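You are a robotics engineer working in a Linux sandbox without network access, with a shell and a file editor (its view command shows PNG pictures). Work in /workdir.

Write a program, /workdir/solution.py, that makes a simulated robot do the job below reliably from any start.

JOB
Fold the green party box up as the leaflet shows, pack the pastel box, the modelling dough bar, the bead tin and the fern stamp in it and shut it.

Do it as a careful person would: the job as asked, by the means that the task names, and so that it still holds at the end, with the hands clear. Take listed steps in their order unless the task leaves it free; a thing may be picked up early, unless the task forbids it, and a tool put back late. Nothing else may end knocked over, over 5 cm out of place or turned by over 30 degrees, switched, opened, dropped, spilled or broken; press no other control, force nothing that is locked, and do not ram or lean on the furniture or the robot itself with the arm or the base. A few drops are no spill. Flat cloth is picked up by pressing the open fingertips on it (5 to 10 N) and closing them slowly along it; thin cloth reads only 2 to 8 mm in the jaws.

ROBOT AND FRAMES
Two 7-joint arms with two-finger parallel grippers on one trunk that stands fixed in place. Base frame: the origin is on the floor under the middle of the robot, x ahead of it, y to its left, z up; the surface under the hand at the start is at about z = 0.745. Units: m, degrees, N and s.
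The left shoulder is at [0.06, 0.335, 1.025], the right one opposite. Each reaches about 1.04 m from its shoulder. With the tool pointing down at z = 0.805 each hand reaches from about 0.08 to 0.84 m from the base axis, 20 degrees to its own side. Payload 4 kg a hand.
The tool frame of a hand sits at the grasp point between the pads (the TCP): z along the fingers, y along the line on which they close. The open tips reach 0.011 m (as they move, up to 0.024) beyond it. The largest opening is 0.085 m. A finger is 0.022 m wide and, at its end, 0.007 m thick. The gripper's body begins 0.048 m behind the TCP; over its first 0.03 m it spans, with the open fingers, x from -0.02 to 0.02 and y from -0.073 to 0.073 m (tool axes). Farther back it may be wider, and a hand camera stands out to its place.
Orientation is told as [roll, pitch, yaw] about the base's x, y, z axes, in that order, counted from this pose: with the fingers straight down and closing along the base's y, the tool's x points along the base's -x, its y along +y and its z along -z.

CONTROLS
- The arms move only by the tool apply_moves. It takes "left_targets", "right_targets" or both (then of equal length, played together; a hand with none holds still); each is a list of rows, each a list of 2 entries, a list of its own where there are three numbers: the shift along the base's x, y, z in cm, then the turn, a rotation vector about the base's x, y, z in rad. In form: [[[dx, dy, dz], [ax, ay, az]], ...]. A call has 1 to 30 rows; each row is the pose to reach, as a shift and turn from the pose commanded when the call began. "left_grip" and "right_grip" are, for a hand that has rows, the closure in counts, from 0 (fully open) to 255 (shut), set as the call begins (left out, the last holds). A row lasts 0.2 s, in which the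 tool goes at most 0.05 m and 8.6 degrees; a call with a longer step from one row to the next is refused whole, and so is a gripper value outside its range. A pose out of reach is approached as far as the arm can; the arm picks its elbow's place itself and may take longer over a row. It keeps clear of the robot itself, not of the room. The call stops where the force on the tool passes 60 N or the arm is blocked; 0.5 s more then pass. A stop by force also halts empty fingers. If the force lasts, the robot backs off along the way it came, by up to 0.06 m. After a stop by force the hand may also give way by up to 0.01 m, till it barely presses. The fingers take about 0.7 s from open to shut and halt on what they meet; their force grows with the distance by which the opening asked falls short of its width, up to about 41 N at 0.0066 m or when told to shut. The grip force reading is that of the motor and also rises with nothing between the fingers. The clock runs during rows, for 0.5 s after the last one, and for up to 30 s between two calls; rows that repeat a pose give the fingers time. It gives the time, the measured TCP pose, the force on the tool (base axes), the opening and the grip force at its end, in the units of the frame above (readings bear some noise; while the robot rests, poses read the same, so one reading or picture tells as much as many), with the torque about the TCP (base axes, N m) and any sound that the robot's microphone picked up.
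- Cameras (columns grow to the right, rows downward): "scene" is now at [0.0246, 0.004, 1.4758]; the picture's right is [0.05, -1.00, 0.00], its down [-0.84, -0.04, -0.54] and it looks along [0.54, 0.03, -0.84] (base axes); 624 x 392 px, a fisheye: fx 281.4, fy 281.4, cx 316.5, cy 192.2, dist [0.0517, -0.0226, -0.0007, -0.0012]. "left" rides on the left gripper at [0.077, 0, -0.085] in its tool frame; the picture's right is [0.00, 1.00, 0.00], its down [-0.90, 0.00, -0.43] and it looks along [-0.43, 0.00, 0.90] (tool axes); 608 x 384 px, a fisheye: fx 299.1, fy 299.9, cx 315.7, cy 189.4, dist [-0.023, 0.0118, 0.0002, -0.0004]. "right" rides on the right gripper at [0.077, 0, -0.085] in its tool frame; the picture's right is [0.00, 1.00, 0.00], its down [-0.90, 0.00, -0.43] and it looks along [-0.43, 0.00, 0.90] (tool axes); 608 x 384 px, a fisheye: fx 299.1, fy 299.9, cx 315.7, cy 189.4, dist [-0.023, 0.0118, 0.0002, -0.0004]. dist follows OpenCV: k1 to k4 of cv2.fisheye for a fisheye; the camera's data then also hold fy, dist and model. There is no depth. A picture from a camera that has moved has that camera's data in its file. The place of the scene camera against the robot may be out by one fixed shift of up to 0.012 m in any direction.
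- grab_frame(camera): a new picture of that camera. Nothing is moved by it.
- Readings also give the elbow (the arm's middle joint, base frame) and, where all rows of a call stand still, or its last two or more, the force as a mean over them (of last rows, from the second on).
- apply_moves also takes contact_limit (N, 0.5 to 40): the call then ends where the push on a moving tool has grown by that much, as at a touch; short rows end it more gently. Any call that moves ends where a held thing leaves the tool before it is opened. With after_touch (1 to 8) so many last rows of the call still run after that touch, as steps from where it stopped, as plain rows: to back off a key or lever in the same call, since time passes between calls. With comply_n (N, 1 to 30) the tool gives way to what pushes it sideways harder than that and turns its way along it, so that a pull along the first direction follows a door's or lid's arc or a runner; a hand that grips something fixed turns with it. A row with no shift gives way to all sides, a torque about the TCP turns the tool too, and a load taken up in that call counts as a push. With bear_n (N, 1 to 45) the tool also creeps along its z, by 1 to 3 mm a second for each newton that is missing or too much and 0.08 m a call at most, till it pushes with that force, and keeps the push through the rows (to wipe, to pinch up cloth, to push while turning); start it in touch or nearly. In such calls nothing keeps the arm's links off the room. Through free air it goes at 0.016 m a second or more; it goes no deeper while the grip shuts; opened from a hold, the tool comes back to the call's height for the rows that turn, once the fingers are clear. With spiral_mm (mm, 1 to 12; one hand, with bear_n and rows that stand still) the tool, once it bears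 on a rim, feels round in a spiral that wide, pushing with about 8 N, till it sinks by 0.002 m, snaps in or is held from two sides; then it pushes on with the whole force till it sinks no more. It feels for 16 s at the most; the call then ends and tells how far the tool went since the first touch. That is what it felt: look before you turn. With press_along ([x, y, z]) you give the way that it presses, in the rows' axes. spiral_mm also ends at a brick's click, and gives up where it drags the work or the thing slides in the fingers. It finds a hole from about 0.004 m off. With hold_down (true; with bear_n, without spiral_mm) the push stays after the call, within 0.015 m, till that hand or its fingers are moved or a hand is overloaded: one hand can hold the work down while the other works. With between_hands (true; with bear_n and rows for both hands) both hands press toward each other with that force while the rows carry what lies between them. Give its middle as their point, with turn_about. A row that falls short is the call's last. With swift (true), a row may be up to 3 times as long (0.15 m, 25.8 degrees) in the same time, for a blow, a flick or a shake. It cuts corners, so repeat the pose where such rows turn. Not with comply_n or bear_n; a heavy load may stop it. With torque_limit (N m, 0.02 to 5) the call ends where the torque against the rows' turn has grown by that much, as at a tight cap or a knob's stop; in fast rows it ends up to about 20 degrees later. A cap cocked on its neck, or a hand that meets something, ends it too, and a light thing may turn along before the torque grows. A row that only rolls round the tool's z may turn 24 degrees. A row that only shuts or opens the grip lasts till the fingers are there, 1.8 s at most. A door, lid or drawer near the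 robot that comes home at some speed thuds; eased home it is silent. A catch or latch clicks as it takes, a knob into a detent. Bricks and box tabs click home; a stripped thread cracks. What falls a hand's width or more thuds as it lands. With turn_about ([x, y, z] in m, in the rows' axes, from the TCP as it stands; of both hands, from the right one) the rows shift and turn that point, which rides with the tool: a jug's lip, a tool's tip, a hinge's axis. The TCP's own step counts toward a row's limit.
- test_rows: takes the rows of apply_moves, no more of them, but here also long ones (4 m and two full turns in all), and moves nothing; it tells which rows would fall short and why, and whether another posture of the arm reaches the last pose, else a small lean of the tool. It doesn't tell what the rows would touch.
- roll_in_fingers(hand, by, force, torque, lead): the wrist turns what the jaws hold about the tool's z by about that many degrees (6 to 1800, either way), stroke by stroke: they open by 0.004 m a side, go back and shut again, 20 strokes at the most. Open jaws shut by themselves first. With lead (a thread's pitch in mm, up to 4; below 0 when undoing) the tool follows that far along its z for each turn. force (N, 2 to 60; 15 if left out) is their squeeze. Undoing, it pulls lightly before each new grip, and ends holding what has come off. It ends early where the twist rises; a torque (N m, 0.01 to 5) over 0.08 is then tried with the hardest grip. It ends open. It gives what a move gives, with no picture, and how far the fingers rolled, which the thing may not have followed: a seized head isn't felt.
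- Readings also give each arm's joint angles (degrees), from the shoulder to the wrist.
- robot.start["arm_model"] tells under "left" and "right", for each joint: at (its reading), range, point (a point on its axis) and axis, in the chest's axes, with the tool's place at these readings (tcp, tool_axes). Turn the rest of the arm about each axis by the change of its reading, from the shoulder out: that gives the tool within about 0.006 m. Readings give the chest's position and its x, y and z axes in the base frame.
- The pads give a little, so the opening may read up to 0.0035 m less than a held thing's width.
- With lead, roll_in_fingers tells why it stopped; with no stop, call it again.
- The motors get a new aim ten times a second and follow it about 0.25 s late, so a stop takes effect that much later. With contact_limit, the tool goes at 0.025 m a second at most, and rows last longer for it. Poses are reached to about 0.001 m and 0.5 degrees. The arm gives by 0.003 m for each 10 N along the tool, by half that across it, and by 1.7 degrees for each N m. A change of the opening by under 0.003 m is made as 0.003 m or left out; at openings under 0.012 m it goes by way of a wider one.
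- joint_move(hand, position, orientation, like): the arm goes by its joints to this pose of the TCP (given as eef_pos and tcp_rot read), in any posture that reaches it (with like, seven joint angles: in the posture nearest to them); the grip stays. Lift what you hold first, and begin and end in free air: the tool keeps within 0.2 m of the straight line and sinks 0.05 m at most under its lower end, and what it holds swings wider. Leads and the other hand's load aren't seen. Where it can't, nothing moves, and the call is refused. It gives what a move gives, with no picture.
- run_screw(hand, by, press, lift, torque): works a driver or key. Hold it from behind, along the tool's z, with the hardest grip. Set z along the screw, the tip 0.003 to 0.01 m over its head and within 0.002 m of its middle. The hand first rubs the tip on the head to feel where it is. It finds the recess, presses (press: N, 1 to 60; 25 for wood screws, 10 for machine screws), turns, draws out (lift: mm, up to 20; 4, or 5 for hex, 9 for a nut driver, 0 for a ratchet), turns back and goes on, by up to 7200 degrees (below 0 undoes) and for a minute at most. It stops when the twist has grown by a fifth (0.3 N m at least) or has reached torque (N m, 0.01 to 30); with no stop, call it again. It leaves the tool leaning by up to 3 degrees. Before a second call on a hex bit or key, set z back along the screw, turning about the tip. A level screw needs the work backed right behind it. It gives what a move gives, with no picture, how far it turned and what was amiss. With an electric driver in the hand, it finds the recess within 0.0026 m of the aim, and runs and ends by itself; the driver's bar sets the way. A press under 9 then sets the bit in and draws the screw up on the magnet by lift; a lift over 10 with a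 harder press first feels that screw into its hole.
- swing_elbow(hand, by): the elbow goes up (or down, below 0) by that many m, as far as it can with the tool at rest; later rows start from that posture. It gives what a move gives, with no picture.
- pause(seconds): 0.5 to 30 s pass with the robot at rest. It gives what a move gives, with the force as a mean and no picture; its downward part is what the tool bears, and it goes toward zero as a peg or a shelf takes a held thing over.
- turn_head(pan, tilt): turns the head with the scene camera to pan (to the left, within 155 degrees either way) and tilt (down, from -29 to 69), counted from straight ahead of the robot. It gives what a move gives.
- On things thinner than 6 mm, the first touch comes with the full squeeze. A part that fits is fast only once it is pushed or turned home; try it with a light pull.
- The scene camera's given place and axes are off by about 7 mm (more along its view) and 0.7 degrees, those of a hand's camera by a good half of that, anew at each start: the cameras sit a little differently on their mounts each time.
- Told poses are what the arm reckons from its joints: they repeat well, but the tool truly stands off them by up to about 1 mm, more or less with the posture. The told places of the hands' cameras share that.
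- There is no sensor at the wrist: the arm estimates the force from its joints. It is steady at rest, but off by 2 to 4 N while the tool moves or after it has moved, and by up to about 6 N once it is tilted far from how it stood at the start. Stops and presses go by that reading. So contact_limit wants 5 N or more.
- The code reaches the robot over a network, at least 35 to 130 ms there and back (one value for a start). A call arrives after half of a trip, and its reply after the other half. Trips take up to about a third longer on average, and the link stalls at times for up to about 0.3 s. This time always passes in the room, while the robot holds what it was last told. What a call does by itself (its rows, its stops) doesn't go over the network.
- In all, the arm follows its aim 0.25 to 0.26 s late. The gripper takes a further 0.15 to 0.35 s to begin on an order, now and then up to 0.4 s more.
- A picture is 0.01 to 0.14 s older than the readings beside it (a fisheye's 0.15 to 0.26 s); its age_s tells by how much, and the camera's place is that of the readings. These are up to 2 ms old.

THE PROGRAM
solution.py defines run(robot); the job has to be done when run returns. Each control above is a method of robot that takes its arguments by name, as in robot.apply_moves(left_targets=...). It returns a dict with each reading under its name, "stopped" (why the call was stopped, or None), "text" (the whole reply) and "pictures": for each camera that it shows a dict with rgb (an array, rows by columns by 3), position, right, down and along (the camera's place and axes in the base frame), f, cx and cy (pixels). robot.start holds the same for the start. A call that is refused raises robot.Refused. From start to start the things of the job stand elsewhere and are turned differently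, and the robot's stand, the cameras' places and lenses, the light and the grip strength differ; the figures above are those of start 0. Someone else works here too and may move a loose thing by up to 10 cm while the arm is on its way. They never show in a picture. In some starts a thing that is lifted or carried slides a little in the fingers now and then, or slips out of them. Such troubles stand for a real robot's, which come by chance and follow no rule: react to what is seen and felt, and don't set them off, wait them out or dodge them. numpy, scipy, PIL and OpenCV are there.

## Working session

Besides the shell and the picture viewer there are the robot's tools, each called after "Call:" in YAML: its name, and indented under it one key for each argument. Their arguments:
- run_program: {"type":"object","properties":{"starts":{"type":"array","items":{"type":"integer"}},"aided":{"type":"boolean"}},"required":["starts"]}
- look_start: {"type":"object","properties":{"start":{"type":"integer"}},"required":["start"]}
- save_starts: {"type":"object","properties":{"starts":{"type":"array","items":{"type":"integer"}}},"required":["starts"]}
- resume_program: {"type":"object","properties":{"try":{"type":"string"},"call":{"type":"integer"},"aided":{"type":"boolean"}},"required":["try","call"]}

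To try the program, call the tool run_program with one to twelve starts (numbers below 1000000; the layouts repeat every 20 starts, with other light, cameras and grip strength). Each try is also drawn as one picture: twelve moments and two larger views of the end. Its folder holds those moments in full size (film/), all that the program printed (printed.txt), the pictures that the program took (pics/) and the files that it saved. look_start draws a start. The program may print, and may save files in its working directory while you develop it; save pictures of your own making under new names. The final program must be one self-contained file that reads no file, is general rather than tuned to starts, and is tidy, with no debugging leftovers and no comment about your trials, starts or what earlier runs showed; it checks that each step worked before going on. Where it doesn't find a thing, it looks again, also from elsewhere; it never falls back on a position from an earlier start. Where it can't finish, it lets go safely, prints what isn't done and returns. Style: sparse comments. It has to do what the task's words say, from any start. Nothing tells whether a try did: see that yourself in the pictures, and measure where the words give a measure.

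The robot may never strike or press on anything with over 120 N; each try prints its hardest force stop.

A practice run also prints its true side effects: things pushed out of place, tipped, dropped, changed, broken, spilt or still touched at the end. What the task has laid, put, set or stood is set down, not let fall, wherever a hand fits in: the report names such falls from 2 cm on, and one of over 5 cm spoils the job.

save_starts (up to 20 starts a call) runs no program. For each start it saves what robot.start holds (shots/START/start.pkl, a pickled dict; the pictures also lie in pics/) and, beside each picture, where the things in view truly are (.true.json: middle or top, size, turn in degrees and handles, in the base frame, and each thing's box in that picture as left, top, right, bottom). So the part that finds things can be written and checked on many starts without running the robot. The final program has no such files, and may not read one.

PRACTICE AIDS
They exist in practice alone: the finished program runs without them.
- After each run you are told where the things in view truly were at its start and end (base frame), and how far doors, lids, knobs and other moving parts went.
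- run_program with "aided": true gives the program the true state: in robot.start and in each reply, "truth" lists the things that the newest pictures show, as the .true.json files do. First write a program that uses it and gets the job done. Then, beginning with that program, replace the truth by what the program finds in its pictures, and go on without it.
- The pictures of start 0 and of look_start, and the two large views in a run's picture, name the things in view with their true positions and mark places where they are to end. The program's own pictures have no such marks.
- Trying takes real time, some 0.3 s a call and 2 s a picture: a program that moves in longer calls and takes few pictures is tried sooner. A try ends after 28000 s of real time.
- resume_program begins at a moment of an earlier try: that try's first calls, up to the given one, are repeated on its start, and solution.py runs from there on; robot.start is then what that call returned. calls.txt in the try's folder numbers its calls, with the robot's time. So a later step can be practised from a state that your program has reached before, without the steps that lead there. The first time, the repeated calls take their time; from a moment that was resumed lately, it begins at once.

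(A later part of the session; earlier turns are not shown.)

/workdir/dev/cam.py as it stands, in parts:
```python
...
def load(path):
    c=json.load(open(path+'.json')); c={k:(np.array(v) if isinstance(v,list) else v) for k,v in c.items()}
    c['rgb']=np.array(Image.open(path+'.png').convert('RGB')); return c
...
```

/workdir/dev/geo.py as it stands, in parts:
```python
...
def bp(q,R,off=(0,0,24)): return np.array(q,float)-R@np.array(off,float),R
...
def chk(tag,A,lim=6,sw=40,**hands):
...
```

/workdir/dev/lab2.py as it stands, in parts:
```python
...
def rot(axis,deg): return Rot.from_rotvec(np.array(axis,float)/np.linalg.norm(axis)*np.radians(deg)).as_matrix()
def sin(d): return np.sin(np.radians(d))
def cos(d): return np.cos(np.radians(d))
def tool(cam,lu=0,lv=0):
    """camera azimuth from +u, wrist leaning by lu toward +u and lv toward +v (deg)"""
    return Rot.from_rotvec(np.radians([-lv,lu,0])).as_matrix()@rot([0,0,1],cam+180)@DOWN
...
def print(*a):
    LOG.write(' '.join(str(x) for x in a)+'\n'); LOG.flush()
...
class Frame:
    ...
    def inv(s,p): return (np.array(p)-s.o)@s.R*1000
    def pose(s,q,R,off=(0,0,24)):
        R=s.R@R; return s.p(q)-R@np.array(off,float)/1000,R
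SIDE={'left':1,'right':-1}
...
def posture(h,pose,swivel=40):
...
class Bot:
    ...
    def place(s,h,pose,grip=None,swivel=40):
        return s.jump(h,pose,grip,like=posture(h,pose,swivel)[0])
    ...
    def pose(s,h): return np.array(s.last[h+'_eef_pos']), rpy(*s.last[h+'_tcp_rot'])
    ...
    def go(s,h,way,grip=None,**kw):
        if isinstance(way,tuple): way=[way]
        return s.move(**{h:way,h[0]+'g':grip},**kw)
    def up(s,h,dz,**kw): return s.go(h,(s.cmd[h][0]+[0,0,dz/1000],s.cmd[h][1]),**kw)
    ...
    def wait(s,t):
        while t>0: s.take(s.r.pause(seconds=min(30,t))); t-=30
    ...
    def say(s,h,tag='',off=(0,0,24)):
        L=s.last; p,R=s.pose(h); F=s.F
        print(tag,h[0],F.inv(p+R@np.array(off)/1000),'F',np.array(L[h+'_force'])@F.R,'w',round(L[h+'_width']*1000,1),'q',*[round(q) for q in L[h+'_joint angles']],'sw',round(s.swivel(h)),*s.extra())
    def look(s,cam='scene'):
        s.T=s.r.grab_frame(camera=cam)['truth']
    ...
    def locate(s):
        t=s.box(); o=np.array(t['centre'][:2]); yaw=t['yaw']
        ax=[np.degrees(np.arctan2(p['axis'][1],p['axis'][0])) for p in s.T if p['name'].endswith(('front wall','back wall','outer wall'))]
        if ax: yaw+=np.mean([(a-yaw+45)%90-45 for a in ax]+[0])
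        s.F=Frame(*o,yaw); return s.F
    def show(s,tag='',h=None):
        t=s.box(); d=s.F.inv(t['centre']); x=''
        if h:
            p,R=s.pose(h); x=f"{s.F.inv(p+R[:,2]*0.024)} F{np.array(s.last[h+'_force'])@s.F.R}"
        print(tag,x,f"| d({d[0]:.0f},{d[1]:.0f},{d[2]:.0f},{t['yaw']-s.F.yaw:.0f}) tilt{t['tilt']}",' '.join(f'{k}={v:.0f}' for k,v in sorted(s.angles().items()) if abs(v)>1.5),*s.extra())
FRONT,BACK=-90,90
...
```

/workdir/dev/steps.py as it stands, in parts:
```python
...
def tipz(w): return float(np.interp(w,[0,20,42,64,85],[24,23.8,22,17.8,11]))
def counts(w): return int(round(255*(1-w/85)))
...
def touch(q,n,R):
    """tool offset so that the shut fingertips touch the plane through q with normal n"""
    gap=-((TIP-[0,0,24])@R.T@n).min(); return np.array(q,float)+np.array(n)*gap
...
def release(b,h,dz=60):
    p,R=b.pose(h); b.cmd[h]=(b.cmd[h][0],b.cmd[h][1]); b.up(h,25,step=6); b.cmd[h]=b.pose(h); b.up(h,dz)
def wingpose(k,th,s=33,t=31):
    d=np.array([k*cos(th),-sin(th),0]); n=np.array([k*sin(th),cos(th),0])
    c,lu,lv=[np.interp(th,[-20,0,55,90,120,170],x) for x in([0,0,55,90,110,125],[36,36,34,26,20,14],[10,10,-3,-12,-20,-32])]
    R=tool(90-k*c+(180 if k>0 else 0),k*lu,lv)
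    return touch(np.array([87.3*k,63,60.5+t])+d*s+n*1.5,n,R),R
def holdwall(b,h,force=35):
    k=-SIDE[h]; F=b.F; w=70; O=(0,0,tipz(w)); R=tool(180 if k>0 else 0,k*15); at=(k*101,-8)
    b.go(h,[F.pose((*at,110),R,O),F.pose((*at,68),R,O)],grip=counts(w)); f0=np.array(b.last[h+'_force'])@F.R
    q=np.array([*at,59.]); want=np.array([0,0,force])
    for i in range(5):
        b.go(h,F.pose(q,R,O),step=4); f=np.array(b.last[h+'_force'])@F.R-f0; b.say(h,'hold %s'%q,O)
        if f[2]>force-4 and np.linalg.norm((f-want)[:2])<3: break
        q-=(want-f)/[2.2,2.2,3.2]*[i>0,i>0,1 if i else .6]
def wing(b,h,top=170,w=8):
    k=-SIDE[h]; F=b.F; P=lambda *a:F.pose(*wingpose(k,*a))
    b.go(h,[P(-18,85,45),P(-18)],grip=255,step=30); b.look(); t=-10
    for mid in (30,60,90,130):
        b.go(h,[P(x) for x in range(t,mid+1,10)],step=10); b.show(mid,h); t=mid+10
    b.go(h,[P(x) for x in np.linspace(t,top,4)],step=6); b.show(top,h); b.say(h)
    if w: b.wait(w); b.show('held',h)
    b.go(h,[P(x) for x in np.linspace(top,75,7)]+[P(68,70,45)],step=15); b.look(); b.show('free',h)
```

```bash
cd /workdir; ./L | sed 's/tilt0//; s/ [lr][fb]e=90//g' | cut -c1-200
```

```text
/workdir/runs/042_start19/
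start  | d(0,0,1,-0)  F=89 li=85 lo=90 lt=95 ri=88 ro=90 rt=91
  !!15.4mm 1.3deg l [-38.9   2.1  14.8] F [ 0.6 -0.1  0.1] w 0.0 q -35 58 -69 128 86 46 83 sw 54
hold [-101.   -8.   59.] l [-100.7   -8.3   61.8] F [-3.  -0.8  8.4] w 71.3 q -46 44 -59 120 39 36 47 sw 39
hold [-101.    -8.    53.8] l [-100.6   -8.3   61.1] F [-2.5 -2.2 20. ] w 72.4 q -46 45 -59 120 39 36 47 sw 39
hold [-102.5   -8.7   48.6] l [-100.4   -8.1   60.2] F [-1.4 -3.2 32.3] w 74.1 q -46 45 -58 120 39 36 47 sw 39
hold [-103.5   -9.8   47.3] l [-100.7   -8.4   60. ] F [ 0.4 -2.9 33.8] w 74.3 q -46 45 -58 120 40 36 47 sw 39
30 [122.9  58.5  92. ] F[0.7 3.8 1.3] | d(-3,-2,4,-0) tilt2 li=85 lo=90 lt=95 ro=90 rt=91 rw=13
60 [115.9  41.   91.4] F[3.4 3.7 0.3] | d(-4,-2,6,-1) tilt3 li=85 lo=90 lt=95 lw=-2 ro=90 rt=91 rw=35
90 [101.   29.2  91. ] F[ 2.9 -0.6 -0.6] | d(-4,-1,8,-0) tilt4 li=85 lo=90 lt=94 ri=88 ro=90 rt=91 rw=62
130 [76.5 28.1 90.6] F[ 2.  -1.9 -2. ] | d(-4,-0,8,-0) tilt4 li=85 lo=90 lt=94 ri=88 ro=90 rt=91 rw=106
170 [55.9 44.7 90.6] F[ 0.8 -3.1 -3.1] | d(-4,2,9,1) tilt4 li=85 lo=90 lt=94 ri=88 ro=90 rt=91 rw=141
 r [55.9 44.7 90.6] F [ 0.8 -3.1 -3.1] w 0.0 q 67 40 20 102 4 7 4 sw -12
held [56.4 45.4 91. ] F[ 0.8 -2.  -2.7] | d(-4,3,9,1) tilt5 li=85 lo=90 lt=94 ri=88 ro=90 rt=91 rw=140
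free [124.4   2.6 106.4] F[0.1 1.9 0. ] | d(-3,3,4,1) tilt1 li=85 lo=90 lt=94 ri=88 ro=90 rt=91 rw=74
hold [101.  -8.  59.] r [100.6  -7.7  60.6] F [-0.2 -0.1  4.5] w 70.8 q 21 49 -32 87 17 41 43 sw 25
hold [101.   -8.   53.1] r [99.7 -7.5 60.1] F [ 2.6 -2.3 12.3] w 71.5 q 21 49 -33 87 17 41 44 sw 25
hold [102.4  -9.6  45.8] r [99.7 -7.9 59.3] F [ 4.7 -2.9 24.1] w 72.8 q 20 49 -33 88 17 40 44 sw 25
hold [104.7 -11.5  42.1] r [99.5 -8.7 59.2] F [ 2.9 -3.1 27.2] w 73.2 q 20 48 -33 89 17 39 44 sw 25
hold [106.2 -13.5  39.4] r [100.2  -8.8  58.8] F [ 1.8 -1.4 30.1] w 74.1 q 20 48 -33 89 17 38 44 sw 25
  (left the tool)
30 [-122.5   57.2   91.1] F[-0.1  0.9 -2.1] | d(-9,-6,2,7)  lo=90 lt=94 ri=88 ro=90 rt=91 rw=79
60 [-119.4   42.9   92.1] F[-7.9  2.2  3.5] | d(-7,-10,4,8) tilt1 lo=90 lt=94 lw=15 ri=88 ro=90 rt=91 rw=79
90 [-107.6   35.2   93.2] F[-11.8   3.2   4.8] | d(1,-11,4,7) tilt2 lo=90 lt=94 lw=52 ri=88 ro=90 rt=91 rw=79
130 [-77.9  29.5  90.6] F[-4.5 -0.8  0.2] | d(5,0,1,-0)  li=85 lo=90 lt=94 lw=118 ri=88 ro=90 rt=91 rw=90
170 [-57.1  45.6  91.5] F[-2.8 -1.2  1.4] | d(6,4,2,-2)  L=-2 lt=94 lw=150 ri=88 ro=90 rt=91 rw=90
 l [-57.1  45.6  91.5] F [-2.8 -1.2  1.4] w 0.0 q -36 36 -57 141 -50 -32 -84 sw 32
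held [-57.1  45.9  91.5] F[-2.3 -0.9  1.3] | d(6,5,2,-2)  L=-2 lt=94 lw=149 ri=88 ro=90 rt=91 rw=90
free [-124.8    2.5  105.6] F[ 0.5 -0.2 -1. ] | d(6,4,1,-2)  li=85 lo=90 lt=94 lw=88 ri=88 ro=90 rt=91 rw=90
```

```bash
cd /workdir
python3 - <<'E'
s=open('dev/steps.py').read()
s=s.replace("want=np.array([0,0,force])\n    for i in range(5):","want=np.array([k*4,0,force])\n    for i in range(5):")
s=s.replace("q-=(want-f)/[2.2,2.2,3.2]*[i>0,i>0,1 if i else .6]","q-=(want-f)/[2.2,2.2,3.2]*[1,i>0,1 if i else .6]")
s+='''
def lidpt(phi,th,s,t=120,out=0):
    a=phi-th
    return np.array([62.5-t*cos(phi)-s*cos(a)+out*sin(a),60.5+t*sin(phi)+s*sin(a)+out*cos(a)])
def flap(b,h='right',top=85,u=10):
    F=b.F; R0=tool(180,25); phi=180-0-(180-(b.A['B']+b.A['L'])); phi=180-phi
    P=lambda th,s,ph=phi:F.pose((u,*lidpt(ph,th,s)),rot([1,0,0],90-ph+th)@R0)
    b.go(h,[P(0,85),P(0,16)],grip=counts(30),step=25); b.show('at',h); b.go(h,[P(0,16)]*2,grip=255); b.say(h)
    for t in (15,30,55,top): b.go(h,[P(x,16) for x in (t-10,t)],step=10); b.show(t,h)
    b.say(h); b.wait(2)
    b.go(h,[P(x,16) for x in range(top,44,-10)],step=10); b.go(h,[b.cmd[h]]*2,grip=counts(30)); b.go(h,P(45,80),step=20); b.look(); b.show('free',h)
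def cradle(u,phi,th,s=34,w=45,side=15):
    c=lidpt(phi,th,s,out=1.5); n=np.array([sin(phi),cos(phi)]); depth=1.5-(c-lidpt(phi,0,0))@n
    lean=max(0,np.degrees(np.arcsin(np.clip(depth/w,-1,1)))+phi-90+0*side)
    e=np.degrees(np.arcsin(np.clip((depth+1)/w,-1,1))); lean=max(0,e-phi)
    R=rot([1,0,0],lean)@tool(180,side)
    return (u,*c),R,(11*0,np.sign(R[1,1])*-w/2,tipz(w)),lean
def shut(b,h='right',u=10):
    F=b.F; P=lambda *a,**k:F.pose(*cradle(u,*a,side=0,**k)[:3])
    b.look(); t0=b.A.get('T',45); ph=180-b.A['B']-b.A['L']
    p,R=P(ph,t0); b.go(h,[(p+[0,0,.04],R),(p+[0,0,.005],R)],grip=counts(45),step=20)
    for way in([(ph,t0+6),(80,t0+12),(70,t0+16)],[(60,t0+18),(50,65)],[(42,75),(36,90)],[(32,102),(29,112)],[(24,113)],[(20,112)]):
        b.go(h,[P(*x) for x in way],step=8); b.show(way[-1],h)
    b.say(h); q,R,off,lean=cradle(u,20,112,side=0); tip=np.array(q)+R@np.array([0,-2*off[1],0]); r=np.hypot(tip[1]-62.5,tip[2]-60.5); print('r',r,'lean',lean)
    Q=lambda ph,r,w=62,lean=lean:F.pose((u,*lidpt(ph,0,0,r,1.5)),rot([1,0,0],lean)@tool(180),(0,-np.sign(off[1])*w/2,tipz(w)))
    b.go(h,[Q(19,r)]*2,grip=counts(62)); b.show('open',h)
    for ph in (14,8,3,0,-2,-4): b.go(h,Q(ph,r+4,62,min(lean,15)),step=4); b.show(ph,h)
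    b.go(h,Q(15,r+4,62,15),step=5); b.show('up',h); b.up(h,100); b.wait(5); b.look(); b.show('free')
'''
open('dev/steps.py','w').write(s)
E
cat > /tmp/c1.py <<'E'
exec(open('/workdir/dev/geo.py').read())
exec(open('/workdir/dev/steps.py').read())
TR=dict(F=89,B=89,lfe=90,lbe=90,rfe=90,rbe=90,lo=90,lt=90,li=90,ro=90,rt=90,ri=90,lw=92,rw=92)
hp=(bp((-101,-8,61),tool(0,-15,0),(0,0,tipz(70))),74)
for phi,th in((91,45),(80,57),(60,63),(50,65),(42,75),(36,90),(32,102),(29,112),(24,113),(20,112)):
    q,R,off,lean=cradle(10,phi,th,side=0)
    chk(f'{phi} {th} lean {lean:.0f}',dict(TR,L=91-phi,T=th),lim=4,right=(bp(q,R,off),45))
for th in (0,40,85):
    chk(f'flap {th}',dict(TR,T=th),lim=4,right=(bp((10,*lidpt(91,th,16)),rot([1,0,0],th-1)@tool(180,25)),3),left=hp)
E
python3 /tmp/c1.py | cut -c1-330; python3 -c "
import pickle;d=pickle.load(open('shots/19/start.pkl','rb'));print([j['range'] for j in d['arm_model']['left']['joints']] if 'joints' in d['arm_model']['left'] else d['arm_model']['left'])" | cut -c1-900
```

```text
91 45 lean 0 | r: T/pad-1:-1 T/fing-1:-1 [y0.25 d=0.777 q4=2 q6=108 q7=38] [y0.33 d=0.851 q4=2 q6=107 q7=48]
80 57 lean 0 | r: T/pad-1:-1 T/fing-1:0 [y0.25 d=0.755 q4=2 q6=108 q7=36] [y0.33 d=0.825 q4=2 q6=106 q7=47]
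60 63 lean 0 | r: T/pad-1:0 [y0.33 d=0.787 q4=2 q6=105 q7=45]
50 65 lean 0 | r: L/pad+1:3 T/pad-1:0 [y0.33 d=0.771 q4=2 q6=104 q7=44]
42 75 lean 9 | r: L/pad+1:1 T/pad-1:0
36 90 lean 18 | r: L/pad+1:1 T/pad-1:0
32 102 lean 21 | r: L/pad+1:1 T/pad-1:0
29 112 lean 21 | r: L/pad+1:1 T/pad-1:0
24 113 lean 26 | r: L/pad+1:1 T/pad-1:0
20 112 lean 30 | r: L/pad+1:1 T/pad-1:0
flap 0 | r: T/pad+1:-0 T/fing+1:2 T/knu+1:2 T/pad-1:0 T/fing-1:2 T/knu-1:2 [y0.33 d=0.764 q4=2 q6=92 q7=53] | l: lo/pad+1:2 lo/pad-1:2 lt/pad+1:1 lt/pad-1:1 li/pad+1:4 li/pad-1:4 | hands 63
flap 40 | r: T/pad+1:-0 T/fing+1:2 T/knu+1:2 T/pad-1:0 T/fing-1:2 T/knu-1:2 | l: lo/pad+1:2 lo/pad-1:2 lt/pad+1:1 lt/pad-1:1 li/pad+1:4 li/pad-1:4 | hands 51
flap 85 | r: T/pad+1:0 T/fing+1:2 T/knu+1:2 T/pad-1:-0 T/fing-1:2 T/knu-1:2 | l: lo/pad+1:2 lo/pad-1:2 lt/pad+1:1 lt/pad-1:1 li/pad+1:4 li/pad-1:4 | hands 48
{'at': [4.65, 32.23, -30.49, 76.87, 16.24, 75.16, 144.7], 'range': [[-175.0, 175.0], [-126.0, 126.0], [-175.0, 175.0], [2.0, 145.0], [-175.0, 175.0], [-117.0, 117.0], [-175.0, 175.0]], 'point': [[0.06, 0.33, -0.1284], [0.0604, 0.3354, 0.0], [0.1728, 0.3326, 0.178], [0.2815, 0.3182, 0.3576], [0.4426, 0.1963, 0.3061], [0.5259, 0.1368, 0.279], [0.5259, 0.1366, 0.1116]], 'axis': [[0.0, 0.0, -1.0], [0.0811, 0.9967, 0.0], [0.5316, -0.0433, 0.8459], [0.4977, 0.824, -0.2707], [0.7881, -0.56, -0.2555], [0.5791, 0.8152, -0.0004], [0.0002, -0.0006, -1.0]], 'slides': [False, False, False, False, False, False, False], 'tcp': [0.5259, 0.1365, -0.0305], 'tool_axes': [[-1.0, 0.0015, -0.0002], [0.0015, 1.0, -0.0006], [0.0002, -0.0006, -1.0]]}
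```

```bash
cd /workdir; python3 - <<'E'
s=open('dev/steps.py').read()
s=s.replace("    lean=max(0,np.degrees(np.arcsin(np.clip(depth/w,-1,1)))+phi-90+0*side)\n","    side=np.interp(phi,[25,70],[10,25])\n")
s=s.replace("(11*0,np.sign(R[1,1])*-w/2,tipz(w))","(-11,np.sign(R[1,1])*-w/2,tipz(w))")
s=s.replace("rot([1,0,0],lean)@tool(180),(0,-np.sign","rot([1,0,0],lean)@tool(180,10),(-11,-np.sign")
s=s.replace("phi=180-0-(180-(b.A['B']+b.A['L'])); phi=180-phi","phi=180-b.A['B']-b.A['L']")
open('dev/steps.py','w').write(s)
E
cat dev/lab2.py dev/steps.py > solution.py; cat >> solution.py <<'E'
def run(robot):
    b=Bot(robot); b.look('right'); F=b.locate(); b.show('start')
    release(b,'right',60); b.go('right',F.pose((150,-40,250),tool(180,20))); b.look('right'); F=b.locate(); b.show('start')
    b.go('left',F.pose((-200,-20,200),b.F.R.T@b.cmd['left'][1])); b.place('left',F.pose((-130,-10,170),tool(0,-15)))
    holdwall(b,'left'); b.look('right'); F=b.locate(); b.show('held')
    b.go('right',F.pose((60,20,290),tool(180,25)))
    flap(b); shut(b)
E
tail -1 runs/042_start19/calls.txt
```

```text
249 491.5 s grab_frame
```

Call:
resume_program:
  try: "042_start19"
  call: 249
  aided: true

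```text
start 19: the program ran to its end; ended at 564 s after 49 calls; force stops 0; side effects: party box left dust is still touched; party box left side is still touched; party box left roll is still touched; picture: runs/043_start19/film.png
truly, at the start (base frame, m): green party box middle [0.453, 0.192, 0.746], turned -84.0 degrees; pastel box middle [0.511, -0.138, 0.762], turned -13.0 degrees; green party box inside top [0.457, 0.193, 0.748], turned -84.0 degrees; modelling dough bar middle [0.599, -0.16, 0.763], turned -20.0 degrees; bead tin middle [0.483, -0.226, 0.762], turned -21.0 degrees; fern stamp middle [0.572, -0.252, 0.763], turned -10.0 degrees; green party box right back ear middle [0.555, 0.08, 0.746], turned to 0.0 degrees (shut 90.0, open 0.0); green party box back wall middle [0.543, 0.202, 0.746], turned to -0.0 degrees (shut 90.0, open 0.0); green party box right outer wall middle [0.467, 0.065, 0.746], turned to 0.0 degrees (shut 90.0, open 0.0); green party box right wall top middle [0.471, 0.032, 0.746], turned to 0.0 degrees (shut 90.0, open 0.0); green party box right lid wing middle [0.645, 0.104, 0.746], turned to 0.0 degrees (shut 90.0, open 0.0); green party box lid middle [0.632, 0.212, 0.746], turned to -0.0 degrees (shut 90.0, open 0.0); green party box right inner wall middle [0.474, 0.0, 0.746], turned to 0.0 degrees (shut 90.0, open 0.0); green party box right front ear middle [0.377, 0.061, 0.746], turned to -0.0 degrees (shut 90.0, open 0.0); green party box front wall middle [0.363, 0.182, 0.746], turned to 0.0 degrees (shut 90.0, open 0.0); green party box left back ear middle [0.528, 0.324, 0.746], turned to 0.0 degrees (shut 90.0, open 0.0)
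truly, at the end (base frame, m): green party box middle [0.478, 0.198, 0.747], turned -81.0 degrees; pastel box middle [0.511, -0.138, 0.762], turned -13.0 degrees; green party box inside top [0.481, 0.199, 0.748], turned -81.0 degrees; modelling dough bar middle [0.599, -0.16, 0.763], turned -20.0 degrees; bead tin middle [0.483, -0.226, 0.762], turned -21.0 degrees; fern stamp middle [0.572, -0.252, 0.763], turned -10.0 degrees; green party box left lid wing middle [0.461, 0.284, 0.82], turned to 89.0 degrees (shut 90.0, open 0.0); green party box left wall top middle [0.463, 0.292, 0.805], turned to 93.2 degrees (shut 90.0, open 0.0); green party box left front ear middle [0.429, 0.287, 0.775], turned to 89.5 degrees (shut 90.0, open 0.0); green party box tuck flap middle [0.422, 0.19, 0.89], turned to -21.2 degrees (shut 90.0, open 0.0); green party box left outer wall middle [0.462, 0.296, 0.776], turned to 89.6 degrees (shut 90.0, open 0.0); green party box left inner wall middle [0.463, 0.289, 0.776], turned to 86.1 degrees (shut 90.0, open 0.0); green party box lid middle [0.487, 0.2, 0.837], turned to 56.7 degrees (shut 90.0, open 0.0); green party box front wall middle [0.417, 0.189, 0.776], turned to 89.6 degrees (shut 90.0, open 0.0); green party box back wall middle [0.538, 0.208, 0.776], turned to 91.1 degrees (shut 90.0, open 0.0); green party box right lid wing middle [0.488, 0.111, 0.82], turned to 88.0 degrees (shut 90.0, open 0.0)
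truly, parts that move: green party box right back ear turns from 90 (shut) to 0 (open) degrees: 0 at the start, 0 to 0 on the way, 0 at the end; green party box back wall turns from 90 (shut) to 0 (open) degrees: -0 at the start, -0 to 91.3 on the way, 91.1 at the end; green party box right outer wall turns from 90 (shut) to 0 (open) degrees: 0 at the start, 0 to 90.5 on the way, 89.5 at the end; green party box right wall top turns from 90 (shut) to 0 (open) degrees: 0 at the start, 0 to 91 on the way, 90.1 at the end; green party box right lid wing turns from 90 (shut) to 0 (open) degrees: 0 at the start, 0 to 140.8 on the way, 88 at the end; green party box lid turns from 90 (shut) to 0 (open) degrees: -0 at the start, -7 to 88.4 on the way, 56.7 at the end; green party box right inner wall turns from 90 (shut) to 0 (open) degrees: 0 at the start, 0 to 88.6 on the way, 88.6 at the end; green party box right front ear turns from 90 (shut) to 0 (open) degrees: -0 at the start, -0 to 90.1 on the way, 89.5 at the end
```

```bash
cd /workdir; cat > LL <<'E'
#!/bin/bash
./L | sed 's/tilt0//; s/ [lr][fb]e=90//g; s/ [lr][oti]=\(8[4-9]\|9[0-6]\)//g' | cut -c1-200
E
chmod +x LL; ./LL
```

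```text
/workdir/runs/043_start19/
start  | d(0,0,1,-0)  lw=88 rw=90 taken
  (left the tool)
start  | d(0,0,1,0)  B=89 F=90 lw=88 rw=82
hold [-101.   -8.   59.] l [-101.4   -8.    60.9] F [ 1.2 -1.2  7.1] w 70.4 q -45 43 -56 120 38 35 46 sw 36
hold [-98.3  -8.   53.1] l [-100.4   -7.8   60.1] F [-5.5 -3.5 20.1] w 72.0 q -44 43 -56 120 38 35 46 sw 36
hold [-98.6  -9.9  47.4] l [-99.9  -8.3  59.3] F [-4.9 -2.6 31.5] w 74.1 q -45 43 -56 120 38 34 46 sw 36
hold [-98.6 -11.3  45.2] l [-99.7  -9.   59. ] F [-6.5 -2.9 35.8] w 74.3 q -45 43 -56 121 38 33 46 sw 36
hold [-99.4 -12.9  44.3] l [-99.7  -9.4  58.8] F [-4.3 -1.9 37.4] w 74.8 q -45 43 -56 121 38 32 46 sw 36
held  | d(0,0,1,0)  B=89 F=90 lw=88 rw=82
at [  9.7  66.2 195.9] F[ 0.  -0.3  1.1] | d(0,0,1,0)  B=89 F=90 lw=88 rw=82
 r [ 10.   66.4 196.1] F [ 0.1 -1.4  0.6] w 3.2 q 25 56 -39 47 10 70 53 sw 34
15 [  9.4  60.7 196. ] F[ 0.2  0.6 -0.1] | d(0,0,2,0)  B=89 F=90 T=13 lw=88 rw=82
30 [  8.3  56.7 195.3] F[-0.4  1.3 -1.4] | d(0,1,2,0)  B=89 F=90 T=28 lw=88 rw=82
55 [  9.7  52.1 190.7] F[ 1.4  0.  -0.9] | d(0,1,2,0)  B=89 F=90 T=54 lw=88 rw=82
85 [ 10.3  49.3 182.6] F[0.6 1.5 0.8] | d(0,1,1,0)  B=89 F=90 T=84 lw=88 rw=82
 r [ 10.3  49.3 182.6] F [0.6 1.5 0.8] w 2.8 q 98 70 56 121 -18 -57 39 sw -51
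free [  9.1  10.6 238.2] F[-1.5  4.  -0.5] | d(0,1,1,0)  B=89 F=90 T=45 lw=88 rw=82
(70, 60.9) [ -3.2  13.2 187.6] F[-3.9  6.7  6.9] | d(0,1,1,0)  B=91 F=90 L=9 T=50 lw=88 rw=82
(50, 65) [ -4.4 -14.7 170.3] F[-4.  12.1 25.8] | d(0,1,1,0)  B=88 F=90 L=31 T=4 lw=88 rw=82
  (left the tool)
(36, 90) [ -0.6 -26.  127.2] F[ 4.7  9.5 21.7] | d(1,-0,1,-3)  F=90 L=46 T=-36 lw=89 rw=88
(29, 112) [ -2.  -30.2  93. ] F[ 1.5 -2.7  2. ] | d(-3,17,1,-2)  F=90 L=66 T=-54 lw=96 rw=88
(24, 113) [ -1.  -31.5  84.5] F[ 4.  -1.9  4. ] | d(-3,18,2,-2)  F=90 L=70 T=-54 lw=96 rw=88
(20, 112) [ -1.  -33.4  78. ] F[1.8 0.  2.8] | d(-3,18,1,-2)  F=90 L=73 T=-51 lw=97 rw=88
 r [ -1.  -33.4  78. ] F [1.8 0.  2.8] w 45.2 q 70 41 11 98 32 17 11 sw -6
r 79.90442758092662 lean 30.226666074569458
open [ -1.6 -41.   68.1] F[ 2.9 -1.7  4.5] | d(-3,18,1,-2)  F=90 L=76 T=-47 lw=99 rw=89
14 [ -2.1 -48.3  69.4] F[0.9 1.4 1.1] | d(-2,19,1,-1)  F=90 L=77 T=-22 lw=99 rw=89
8 [ -2.9 -49.5  62.7] F[0.2 1.6 4.4] | d(-2,19,1,-1)  F=90 L=81 T=-22 lw=101 rw=89
3 [ -2.6 -51.3  54. ] F[-0.5  0.3  1.1] | d(-2,19,1,-1)  F=90 L=86 T=-22 lw=89 rw=89
0 [ -2.7 -51.2  50.8] F[-0.7  0.   3.1] | d(-2,19,1,-2)  F=90 L=88 T=-22 lw=89 rw=89
-2 [ -2.9 -50.9  49.9] F[ 0.8 -0.9  7. ] | d(-2,19,1,-2)  F=90 L=88 T=-22 lw=89 rw=89
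-4 [ -3.1 -49.3  49.4] F[ 1.4 -1.2 10.3] | d(-2,19,1,-2)  F=90 L=88 T=-21 lw=89 rw=89
  (left the tool)
up [ -1.9 -47.3  71.3] F[ 0.5  0.2 -1.7] | d(-2,18,2,-2)  F=90 L=76 T=-21 lw=89 rw=89
free  | d(-1,17,2,-2)  B=91 F=90 L=57 T=-21 lw=89 rw=88
```

```bash
cd /workdir
cat dev/kin.py; cat > dev/iksim.py <<'E'
import numpy as np
from scipy.spatial.transform import Rotation as Rot
def _r(ax,d):
    c,s=np.cos(np.radians(d)),np.sin(np.radians(d))
    return np.array([[c,-s,0],[s,c,0],[0,0,1]]) if ax=='z' else np.array([[c,0,s],[0,1,0],[-s,0,c]])
def fk(h,q):
    k=1 if h=='left' else -1; sg=np.array([-k,1,k,1,k,1,k]); R=np.eye(3); p=np.array([.06,.335*k,1.025]); ax=[];pt=[]
    for i,(a,l) in enumerate(zip('zyzyzyz',(0,0,.4208,0,.3144,0,.3095))):
        ax.append(R[:,2 if a=='z' else 1]*sg[i]); pt.append(p.copy()); R=R@_r(a,sg[i]*q[i]); p=p+R[:,2]*l
    J=np.array([np.r_[np.cross(a,p-o),a] for a,o in zip(ax,pt)]).T
    return p,R@np.diag([-1,-1,1]),J,pt[3],pt[5]
def swiv(h,q):
    k=1 if h=='left' else -1; p,R,J,e,w=fk(h,q); s=np.array([.06,.335*k,1.025]); d=(w-s)/np.linalg.norm(w-s)
    out=np.cross([0,0,k],d); out/=np.linalg.norm(out); up=np.cross(d,out)*k
    return np.degrees(np.arctan2((e-s)@out,(e-s)@up))
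def follow(h,q,poses,W=np.ones(7),n=4):
    q=np.array(q,float); out=[]
    for P,R in poses:
        p0,R0=fk(h,q)[:2]; rv=Rot.from_matrix(R@R0.T).as_rotvec(); m=int(max(1,np.linalg.norm(P-p0)/.01,np.linalg.norm(rv)/.04))
        for j in range(1,m+1):
            for it in range(2):
                p,Ra,J=fk(h,q)[:3]
                e=np.r_[p0+(P-p0)*j/m-p,Rot.from_matrix(Rot.from_rotvec(rv*j/m).as_matrix()@R0@Ra.T).as_rotvec()]
                q=q+np.degrees(W*(J.T@np.linalg.solve(J*W@J.T+1e-5*np.eye(6),e)))
        out.append(q.copy())
    return out
E
cat > /tmp/c2.py <<'E'
exec(open('/workdir/dev/geo.py').read())
exec(open('/workdir/dev/steps.py').read())
exec(open('/workdir/dev/iksim.py').read())
F=Frame(.452,.185,-85)
q=[25,56,-39,47,10,70,53]; p,R=fk('right',q)[:2]; print(F.inv(p+R[:,2]*.024),swiv('right',q))
P=lambda th,s,ph=93:F.pose((10,*lidpt(ph,th,s)),rot([1,0,0],90-ph+th)@tool(180,25))
for x in follow('right',q,[P(t,16) for t in (15,30,45,60,70,85)]): print(x,swiv('right',x))
E
python3 /tmp/c2.py
```

```text
import numpy as np, pickle
from scipy.spatial.transform import Rotation as Rot
_S=pickle.load(open('/workdir/shots/8/start.pkl','rb'))
CH=np.array(_S['chest position'])
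def fk(h,q):
    m=_S['arm_model'][h]; R=np.eye(3); t=np.zeros(3); P=[];A=[]
    for a,p,q0,qq in zip(m['axis'],m['point'],m['at'],q):
        a=R@np.array(a); p=R@np.array(p)+t; a/=np.linalg.norm(a); P.append(p+CH);A.append(a)
        D=Rot.from_rotvec(a*np.radians(qq-q0)).as_matrix(); R=D@R; t=D@(t-p)+p
    return R@np.array(m['tcp'])+t+CH, R@np.array(m['tool_axes']).T, np.array(P), np.array(A)
if __name__=='__main__':
    np.set_printoptions(precision=4,suppress=True)
    for h in('left','right'):
        p,R,P,A=fk(h,np.zeros(7)); print(h,p,R,P,A,sep='\n')
    print(fk('left',[3.5, 13.0, -24.3, 86.4, 5.4, 81.8, 152.0])[:2])
    print(fk('left',[27,47,26,100,-30,40,9])[2]); print(fk('right',[53,44,-8,78,7,58,124])[2])
[ -8.8  77.4 186.6] 33.23762415573741
[ 24.4  41.6 -33.8  74.2  15.1  44.1  43.1] 23.347427561674188
[ 34.6  33.9 -20.8  90.3  26.4  22.9  31.5] 12.207716719958563
[ 69.3  33.2  22.8 103.4  38.5  -1.5  10.6] -12.825982407679106
[ 96.6  50.4  58.5 112.9  20.  -23.9  13.2] -41.82864616683526
[103.4  63.8  67.  116.9   6.9 -33.4  14.8] -55.81046433010773
[109.   84.7  73.  118.5 -13.3 -39.8  15.3] -74.15381475873397
```

```bash
cd /workdir; python3 - <<'E'
s=open('dev/steps.py').read()
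a=s.index("def wingpose"); e=s.index("def holdwall"); s=s[:a]+s[e:]
a=s.index("def wing("); e=s.index("def lidpt")
s=s[:a]+'''def facing(h,lean,lv=0): return tool(180 if h=='right' else 0,-SIDE[h]*lean,lv)
def pinch_front(b,h):
    k=-SIDE[h]; F=b.F; R=facing(h,22); P=lambda z:F.pose((k*35+k*(z-36)*.4,-62.3,z),R)
    b.go(h,[P(110),P(36)],grip=counts(24),step=25); b.go(h,[P(36)]*2,grip=255); b.go(h,F.pose((k*35,-62.3,27),R),step=3); b.say(h,'pinch')
def unpinch_front(b,h):
    k=-SIDE[h]; F=b.F; R=facing(h,22); P=lambda z:F.pose((k*35+k*(z-36)*.4,-62.3,z),R)
    b.go(h,P(36),step=3); b.go(h,[P(36)]*2,grip=counts(24)); b.go(h,P(130),step=25)
def wingpose(h,th,w=60):
    k=-SIDE[h]; R=facing(h,55); s=np.interp(th,[60,120],[37,36]); t=np.interp(th,[50,110],[46,62])
    n=np.array([k*sin(th),cos(th),0]); q=np.array([k*(87.3+s*cos(th)),63-s*sin(th),60.5+t])+n*1.5
    y=-np.sign(R[1,1]); pts=np.array([(x,y*yy,z) for x0,yy,z in((11,0,0),(11,6.5,0),(8,13,-7)) for x in(x0,-x0)])
    return q-n*(pts@R.T@n).min(),R,(0,y*w/2,tipz(w))
def wing(b,h,wait=2):
    k=-SIDE[h]; F=b.F; P=lambda *a:F.pose(*wingpose(h,*a)); q,R,off=wingpose(h,-12)
    b.go(h,[F.pose(q+[k*60,-60,40],R,off),F.pose(q+[k*55,0,30],R,off),P(-12)],grip=counts(60),step=30); b.look(); t=0
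    for mid in (30,60,90,120):
        b.go(h,[P(x) for x in range(t,mid+1,10)],step=10); b.show(mid,h); t=mid+10
    end=F.pose((k*53,61.5,124),R); b.go(h,end,step=8); b.show('in',h)
    b.go(h,[end]*2,grip=counts(30)); b.show('30',h); b.go(h,[end]*2,grip=255); b.show('shut',h); b.say(h)
    if wait: b.wait(wait); unwing(b,h)
def unwing(b,h):
    k=-SIDE[h]; F=b.F; R=facing(h,55)
    b.go(h,[b.cmd[h]]*2,grip=counts(64)); b.show('open',h); b.go(h,[F.pose((k*110,61.5,124),R),F.pose((k*160,50,150),R)],step=12); b.show('free',h)
'''+s[e:]
a=s.index("def flap("); e=s.index("def cradle")
s=s[:a]+'''def flappose(th,u=-10,s=42):
    R=facing('right',35,np.interp(th,[0,50],[8,0])); a=90-th; n=np.array([0,sin(a),cos(a)])
    return touch((u,*lidpt(90.5,th,s,out=1.5)),n,R),R
def flap(b,h='right',top=115):
    F=b.F; P=lambda *a:F.pose(*flappose(*a)); q,R=flappose(-12)
    b.go(h,[F.pose((60,-20,270),R),F.pose(q+[30,0,45],R),P(-12)],grip=255,step=30); b.look(); t=0
    for mid in (30,60,90,top):
        b.go(h,[P(x) for x in np.linspace(t,mid,3)],step=10); b.show(mid,h); t=mid+10
    b.say(h); b.go(h,[P(x) for x in np.linspace(top,45,6)],step=15); b.up(h,30); b.show('free',h)
'''+s[e:]
open('dev/steps.py','w').write(s)
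E
cat > /tmp/c1.py <<'E'
exec(open('/workdir/dev/geo.py').read())
exec(open('/workdir/dev/steps.py').read())
exec(open('/workdir/dev/iksim.py').read())
TR=dict(F=89,B=89,lfe=90,lbe=90,rfe=90,rbe=90,lo=90,lt=90,li=90,ro=90,rt=90,ri=90)
for h,k in (('right',1),('left',-1)):
    o='left' if k>0 else 'right'; hp=(bp((-k*35,-62.3,36),facing(o,22)),3)
    for th in(-12,0,30,60,90,120):
        A=dict(TR); A[h[0]+'w']=max(th,0)
        chk(f'{h} {th}',A,lim=6,**{h:(bp(*wingpose(h,th)),60)})
    A[h[0]+'w']=140; chk('in',A,**{h:(bp((k*53,61.5,124),facing(h,55)),60),o:hp})
for th in (-12,0,30,60,90,115): chk(f'flap {th}',dict(TR,rw=98,lw=178,T=max(0,th)),lim=6,right=(bp(*flappose(th)),0),left=(bp((-53,61.5,124),facing('left',55)),6))
F=Frame(.45,.19,-85)
def sim(h,poses,sw):
    q=posture(h,poses[0],sw)[0]
    for x in follow(h,q,poses): print('   ',h,np.round(x),round(swiv(h,x)))
for h in SIDE:
  for sw in (0,40): sim(h,[F.pose(*wingpose(h,t)) for t in (-12,60,120)],sw)
sim('right',[F.pose(*flappose(t)) for t in (-12,60,115)],30)
sim('right',[F.pose(*cradle(10,*x)[:3]) for x in ((91,55),(60,70),(42,75),(32,102),(20,112))],40)
E
python3 /tmp/c1.py | cut -c1-250
```

```text
right -12 | r: 
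right 0 | r: rw/pad-1:6 rw/fing-1:-1
right 30 | r: rw/pad-1:1 rw/fing-1:-1
right 60 | r: rw/pad-1:-0 rw/fing-1:2
right 90 | r: rw/pad-1:-0
right 120 | r: rw/pad-1:0
in | r: rw/pad-1:0 | l: F/pad+1:-0 F/pad-1:-0 | hands 89
left -12 | l: 
left 0 | l: lw/pad+1:6 lw/fing+1:-1
left 30 | l: lw/pad+1:1 lw/fing+1:-1
left 60 | l: lw/pad+1:-0 lw/fing+1:2
left 90 | l: lw/pad+1:-0
left 120 | l: lw/pad+1:0
in | l: lw/pad+1:0 | r: F/pad+1:-0 F/pad-1:-0 | hands 89
flap -12 | r: [y0.33 d=0.798 q4=2 q6=93 q7=56] | l: L/pad+1:3 L/pad-1:-1 L/fing-1:1 L/knu-1:1 lw/pad+1:2 lw/pad-1:-1 lw/fing-1:1 lw/knu-1:1 | hands 82
flap 0 | r: T/pad-1:4 T/fing-1:-1 [y0.33 d=0.790 q4=2 q6=93 q7=56] | l: L/pad+1:3 L/pad-1:-1 L/fing-1:1 L/knu-1:1 lw/pad+1:2 lw/pad-1:-1 lw/fing-1:1 lw/knu-1:1 | hands 79
flap 30 | r: T/pad+1:6 T/pad-1:0 T/fing-1:-1 [y0.33 d=0.748 q4=2 q6=89 q7=55] | l: L/pad+1:3 L/pad-1:-1 L/fing-1:1 L/knu-1:1 lw/pad+1:2 lw/pad-1:-1 lw/fing-1:1 lw/knu-1:1 | hands 79
flap 60 | r: T/pad+1:2 T/pad-1:-1 T/fing-1:3 | l: L/pad+1:3 L/pad-1:-1 L/fing-1:1 L/knu-1:1 lw/pad+1:2 lw/pad-1:-1 lw/fing-1:1 lw/knu-1:1 | hands 84
flap 90 | r: T/pad+1:-0 T/pad-1:-0 | l: L/pad+1:3 L/pad-1:-1 L/fing-1:1 L/knu-1:1 lw/pad+1:2 lw/pad-1:-1 lw/fing-1:1 lw/knu-1:1 | hands 71
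flap 115 | r: T/pad+1:0 T/fing+1:4 T/pad-1:3 | l: L/pad+1:3 L/pad-1:-1 L/fing-1:1 L/knu-1:1 T/fing+1:3 T/knu+1:4 lw/pad+1:2 lw/pad-1:-1 lw/fing-1:1 lw/knu-1:1 | hands 58
    left [-28.  53.   0.  88. -51.  76. 143.] 0
    left [-30.  48.   0.  98. -51.  73. 149.] 0
    left [-27.  45.  -1. 103. -54.  70. 148.] 1
    left [-53.  62. -47.  88. -14.  59. 114.] 40
    left [-58.  59. -48.  98. -15.  54. 117.] 40
    left [-56.  56. -50. 103. -18.  49. 116.] 40
    right [ 15.  55.  -0.  82. -70.  59. 128.] 0
    right [ 16.  50.  -2.  93. -74.  55. 135.] 2
    right [ 20.  49.  -3.  92. -76.  52. 131.] 2
    right [ -8.  63. -46.  82. -24.  37. 101.] 40
    right [-11.  61. -50.  93. -26.  29. 103.] 42
    right [ -6.  60. -50.  92. -28.  26. 100.] 41
    right [ 22.  56. -35.  46.  -5.  69.  56.] 30
    right [ 20.  44. -35.  73.  -5.  47.  55.] 25
    right [ 20.  45. -35.  78.  -5.  40.  56.] 25
    right [ 21.  52. -50.  58.  22.  64.  38.] 40
    right [ 23.  48. -47.  73.  24.  54.  30.] 35
    right [ 33.  44. -38.  83.  33.  46.  18.] 26
    right [ 46.  41. -24.  91.  47.  36.   1.] 16
    right [ 60.  42. -10.  96.  60.  32. -18.] 7
```

```bash
cd /workdir; sed -i 's/61.5,124)/61.5,120)/g; s/t=np.interp(th,\[50,110\],\[46,62\])/t=np.interp(th,[50,110],[46,59])/; s/top=115/top=110/' dev/steps.py
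cat dev/lab2.py dev/steps.py > solution.py; cat >> solution.py <<'E'
def run(robot):
    b=Bot(robot); b.look('right'); F=b.locate(); b.show('start')
    b.go('right',[F.pose((170,-20,150),tool(FRONT,10))]); b.place('right',F.pose((190,-20,170),facing('right',50)),swivel=10)
    release(b,'left',110); b.go('left',[F.pose((-80,-62,150),tool(FRONT,-10)),F.pose((-80,-62,150),facing('left',22))])
    pinch_front(b,'left'); wing(b,'right'); unpinch_front(b,'left')
    b.go('left',F.pose((-190,-20,170),facing('left',50))); b.go('right',F.pose((120,-62,150),facing('right',22))); b.look(); F=b.locate()
    pinch_front(b,'right'); wing(b,'left',0); unpinch_front(b,'right'); flap(b); unwing(b,'left')
    b.go('left',F.pose((-150,-10,150),tool(0,-15))); b.look(); F=b.locate(); b.show()
    holdwall(b,'left'); b.look(); F=b.locate(); shut(b)
E
```

```text
(no output)
```

Call:
resume_program:
  try: "041_start19"
  call: 208
  aided: true

```text
start 19: the program ran to its end; ended at 541 s after 82 calls; force stops 0; side effects: party box left side is still touched; party box left roll is still touched; picture: runs/044_start19/film.png
truly, at the start (base frame, m): green party box middle [0.453, 0.192, 0.746], turned -84.0 degrees; pastel box middle [0.511, -0.138, 0.762], turned -13.0 degrees; green party box inside top [0.457, 0.193, 0.748], turned -84.0 degrees; modelling dough bar middle [0.599, -0.16, 0.763], turned -20.0 degrees; bead tin middle [0.483, -0.226, 0.762], turned -21.0 degrees; fern stamp middle [0.572, -0.252, 0.763], turned -10.0 degrees; green party box right back ear middle [0.555, 0.08, 0.746], turned to 0.0 degrees (shut 90.0, open 0.0); green party box back wall middle [0.543, 0.202, 0.746], turned to -0.0 degrees (shut 90.0, open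 0.0); green party box right outer wall middle [0.467, 0.065, 0.746], turned to 0.0 degrees (shut 90.0, open 0.0); green party box right wall top middle [0.471, 0.032, 0.746], turned to 0.0 degrees (shut 90.0, open 0.0); green party box right lid wing middle [0.645, 0.104, 0.746], turned to 0.0 degrees (shut 90.0, open 0.0); green party box lid middle [0.632, 0.212, 0.746], turned to -0.0 degrees (shut 90.0, open 0.0); green party box right inner wall middle [0.474, 0.0, 0.746], turned to 0.0 degrees (shut 90.0, open 0.0); green party box right front ear middle [0.377, 0.061, 0.746], turned to -0.0 degrees (shut 90.0, open 0.0); green party box front wall middle [0.363, 0.182, 0.746], turned to 0.0 degrees (shut 90.0, open 0.0); green party box left back ear middle [0.528, 0.324, 0.746], turned to 0.0 degrees (shut 90.0, open 0.0)
truly, at the end (base frame, m): green party box middle [0.477, 0.188, 0.747], turned -88.0 degrees; pastel box middle [0.511, -0.138, 0.762], turned -13.0 degrees; green party box inside top [0.481, 0.188, 0.748], turned -88.0 degrees; modelling dough bar middle [0.599, -0.16, 0.763], turned -20.0 degrees; bead tin middle [0.483, -0.226, 0.762], turned -21.0 degrees; fern stamp middle [0.572, -0.252, 0.763], turned -10.0 degrees; green party box left wall top middle [0.474, 0.283, 0.805], turned to 93.4 degrees (shut 90.0, open 0.0); green party box left lid wing middle [0.473, 0.269, 0.824], turned to 103.2 degrees (shut 90.0, open 0.0); green party box left front ear middle [0.44, 0.281, 0.775], turned to 89.5 degrees (shut 90.0, open 0.0); green party box tuck flap middle [0.423, 0.186, 0.894], turned to -13.2 degrees (shut 90.0, open 0.0); green party box left outer wall middle [0.474, 0.286, 0.776], turned to 89.6 degrees (shut 90.0, open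 0.0); green party box left inner wall middle [0.474, 0.279, 0.776], turned to 85.9 degrees (shut 90.0, open 0.0); green party box lid middle [0.489, 0.188, 0.84], turned to 53.8 degrees (shut 90.0, open 0.0); green party box front wall middle [0.416, 0.186, 0.776], turned to 90.0 degrees (shut 90.0, open 0.0); green party box back wall middle [0.538, 0.189, 0.776], turned to 90.8 degrees (shut 90.0, open 0.0); green party box right lid wing middle [0.478, 0.104, 0.823], turned to 98.0 degrees (shut 90.0, open 0.0)
truly, parts that move: green party box right back ear turns from 90 (shut) to 0 (open) degrees: 0 at the start, 0 to 0 on the way, 0 at the end; green party box back wall turns from 90 (shut) to 0 (open) degrees: -0 at the start, -0 to 91.3 on the way, 90.8 at the end; green party box right outer wall turns from 90 (shut) to 0 (open) degrees: 0 at the start, 0 to 89.5 on the way, 89.5 at the end; green party box right wall top turns from 90 (shut) to 0 (open) degrees: 0 at the start, 0 to 91 on the way, 90.8 at the end; green party box right lid wing turns from 90 (shut) to 0 (open) degrees: 0 at the start, 0 to 172 on the way, 98 at the end; green party box lid turns from 90 (shut) to 0 (open) degrees: -0 at the start, -4.8 to 88.7 on the way, 53.8 at the end; green party box right inner wall turns from 90 (shut) to 0 (open) degrees: 0 at the start, 0 to 88.5 on the way, 88.5 at the end; green party box right front ear turns from 90 (shut) to 0 (open) degrees: -0 at the start, -0 to 89.6 on the way, 89.5 at the end
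```

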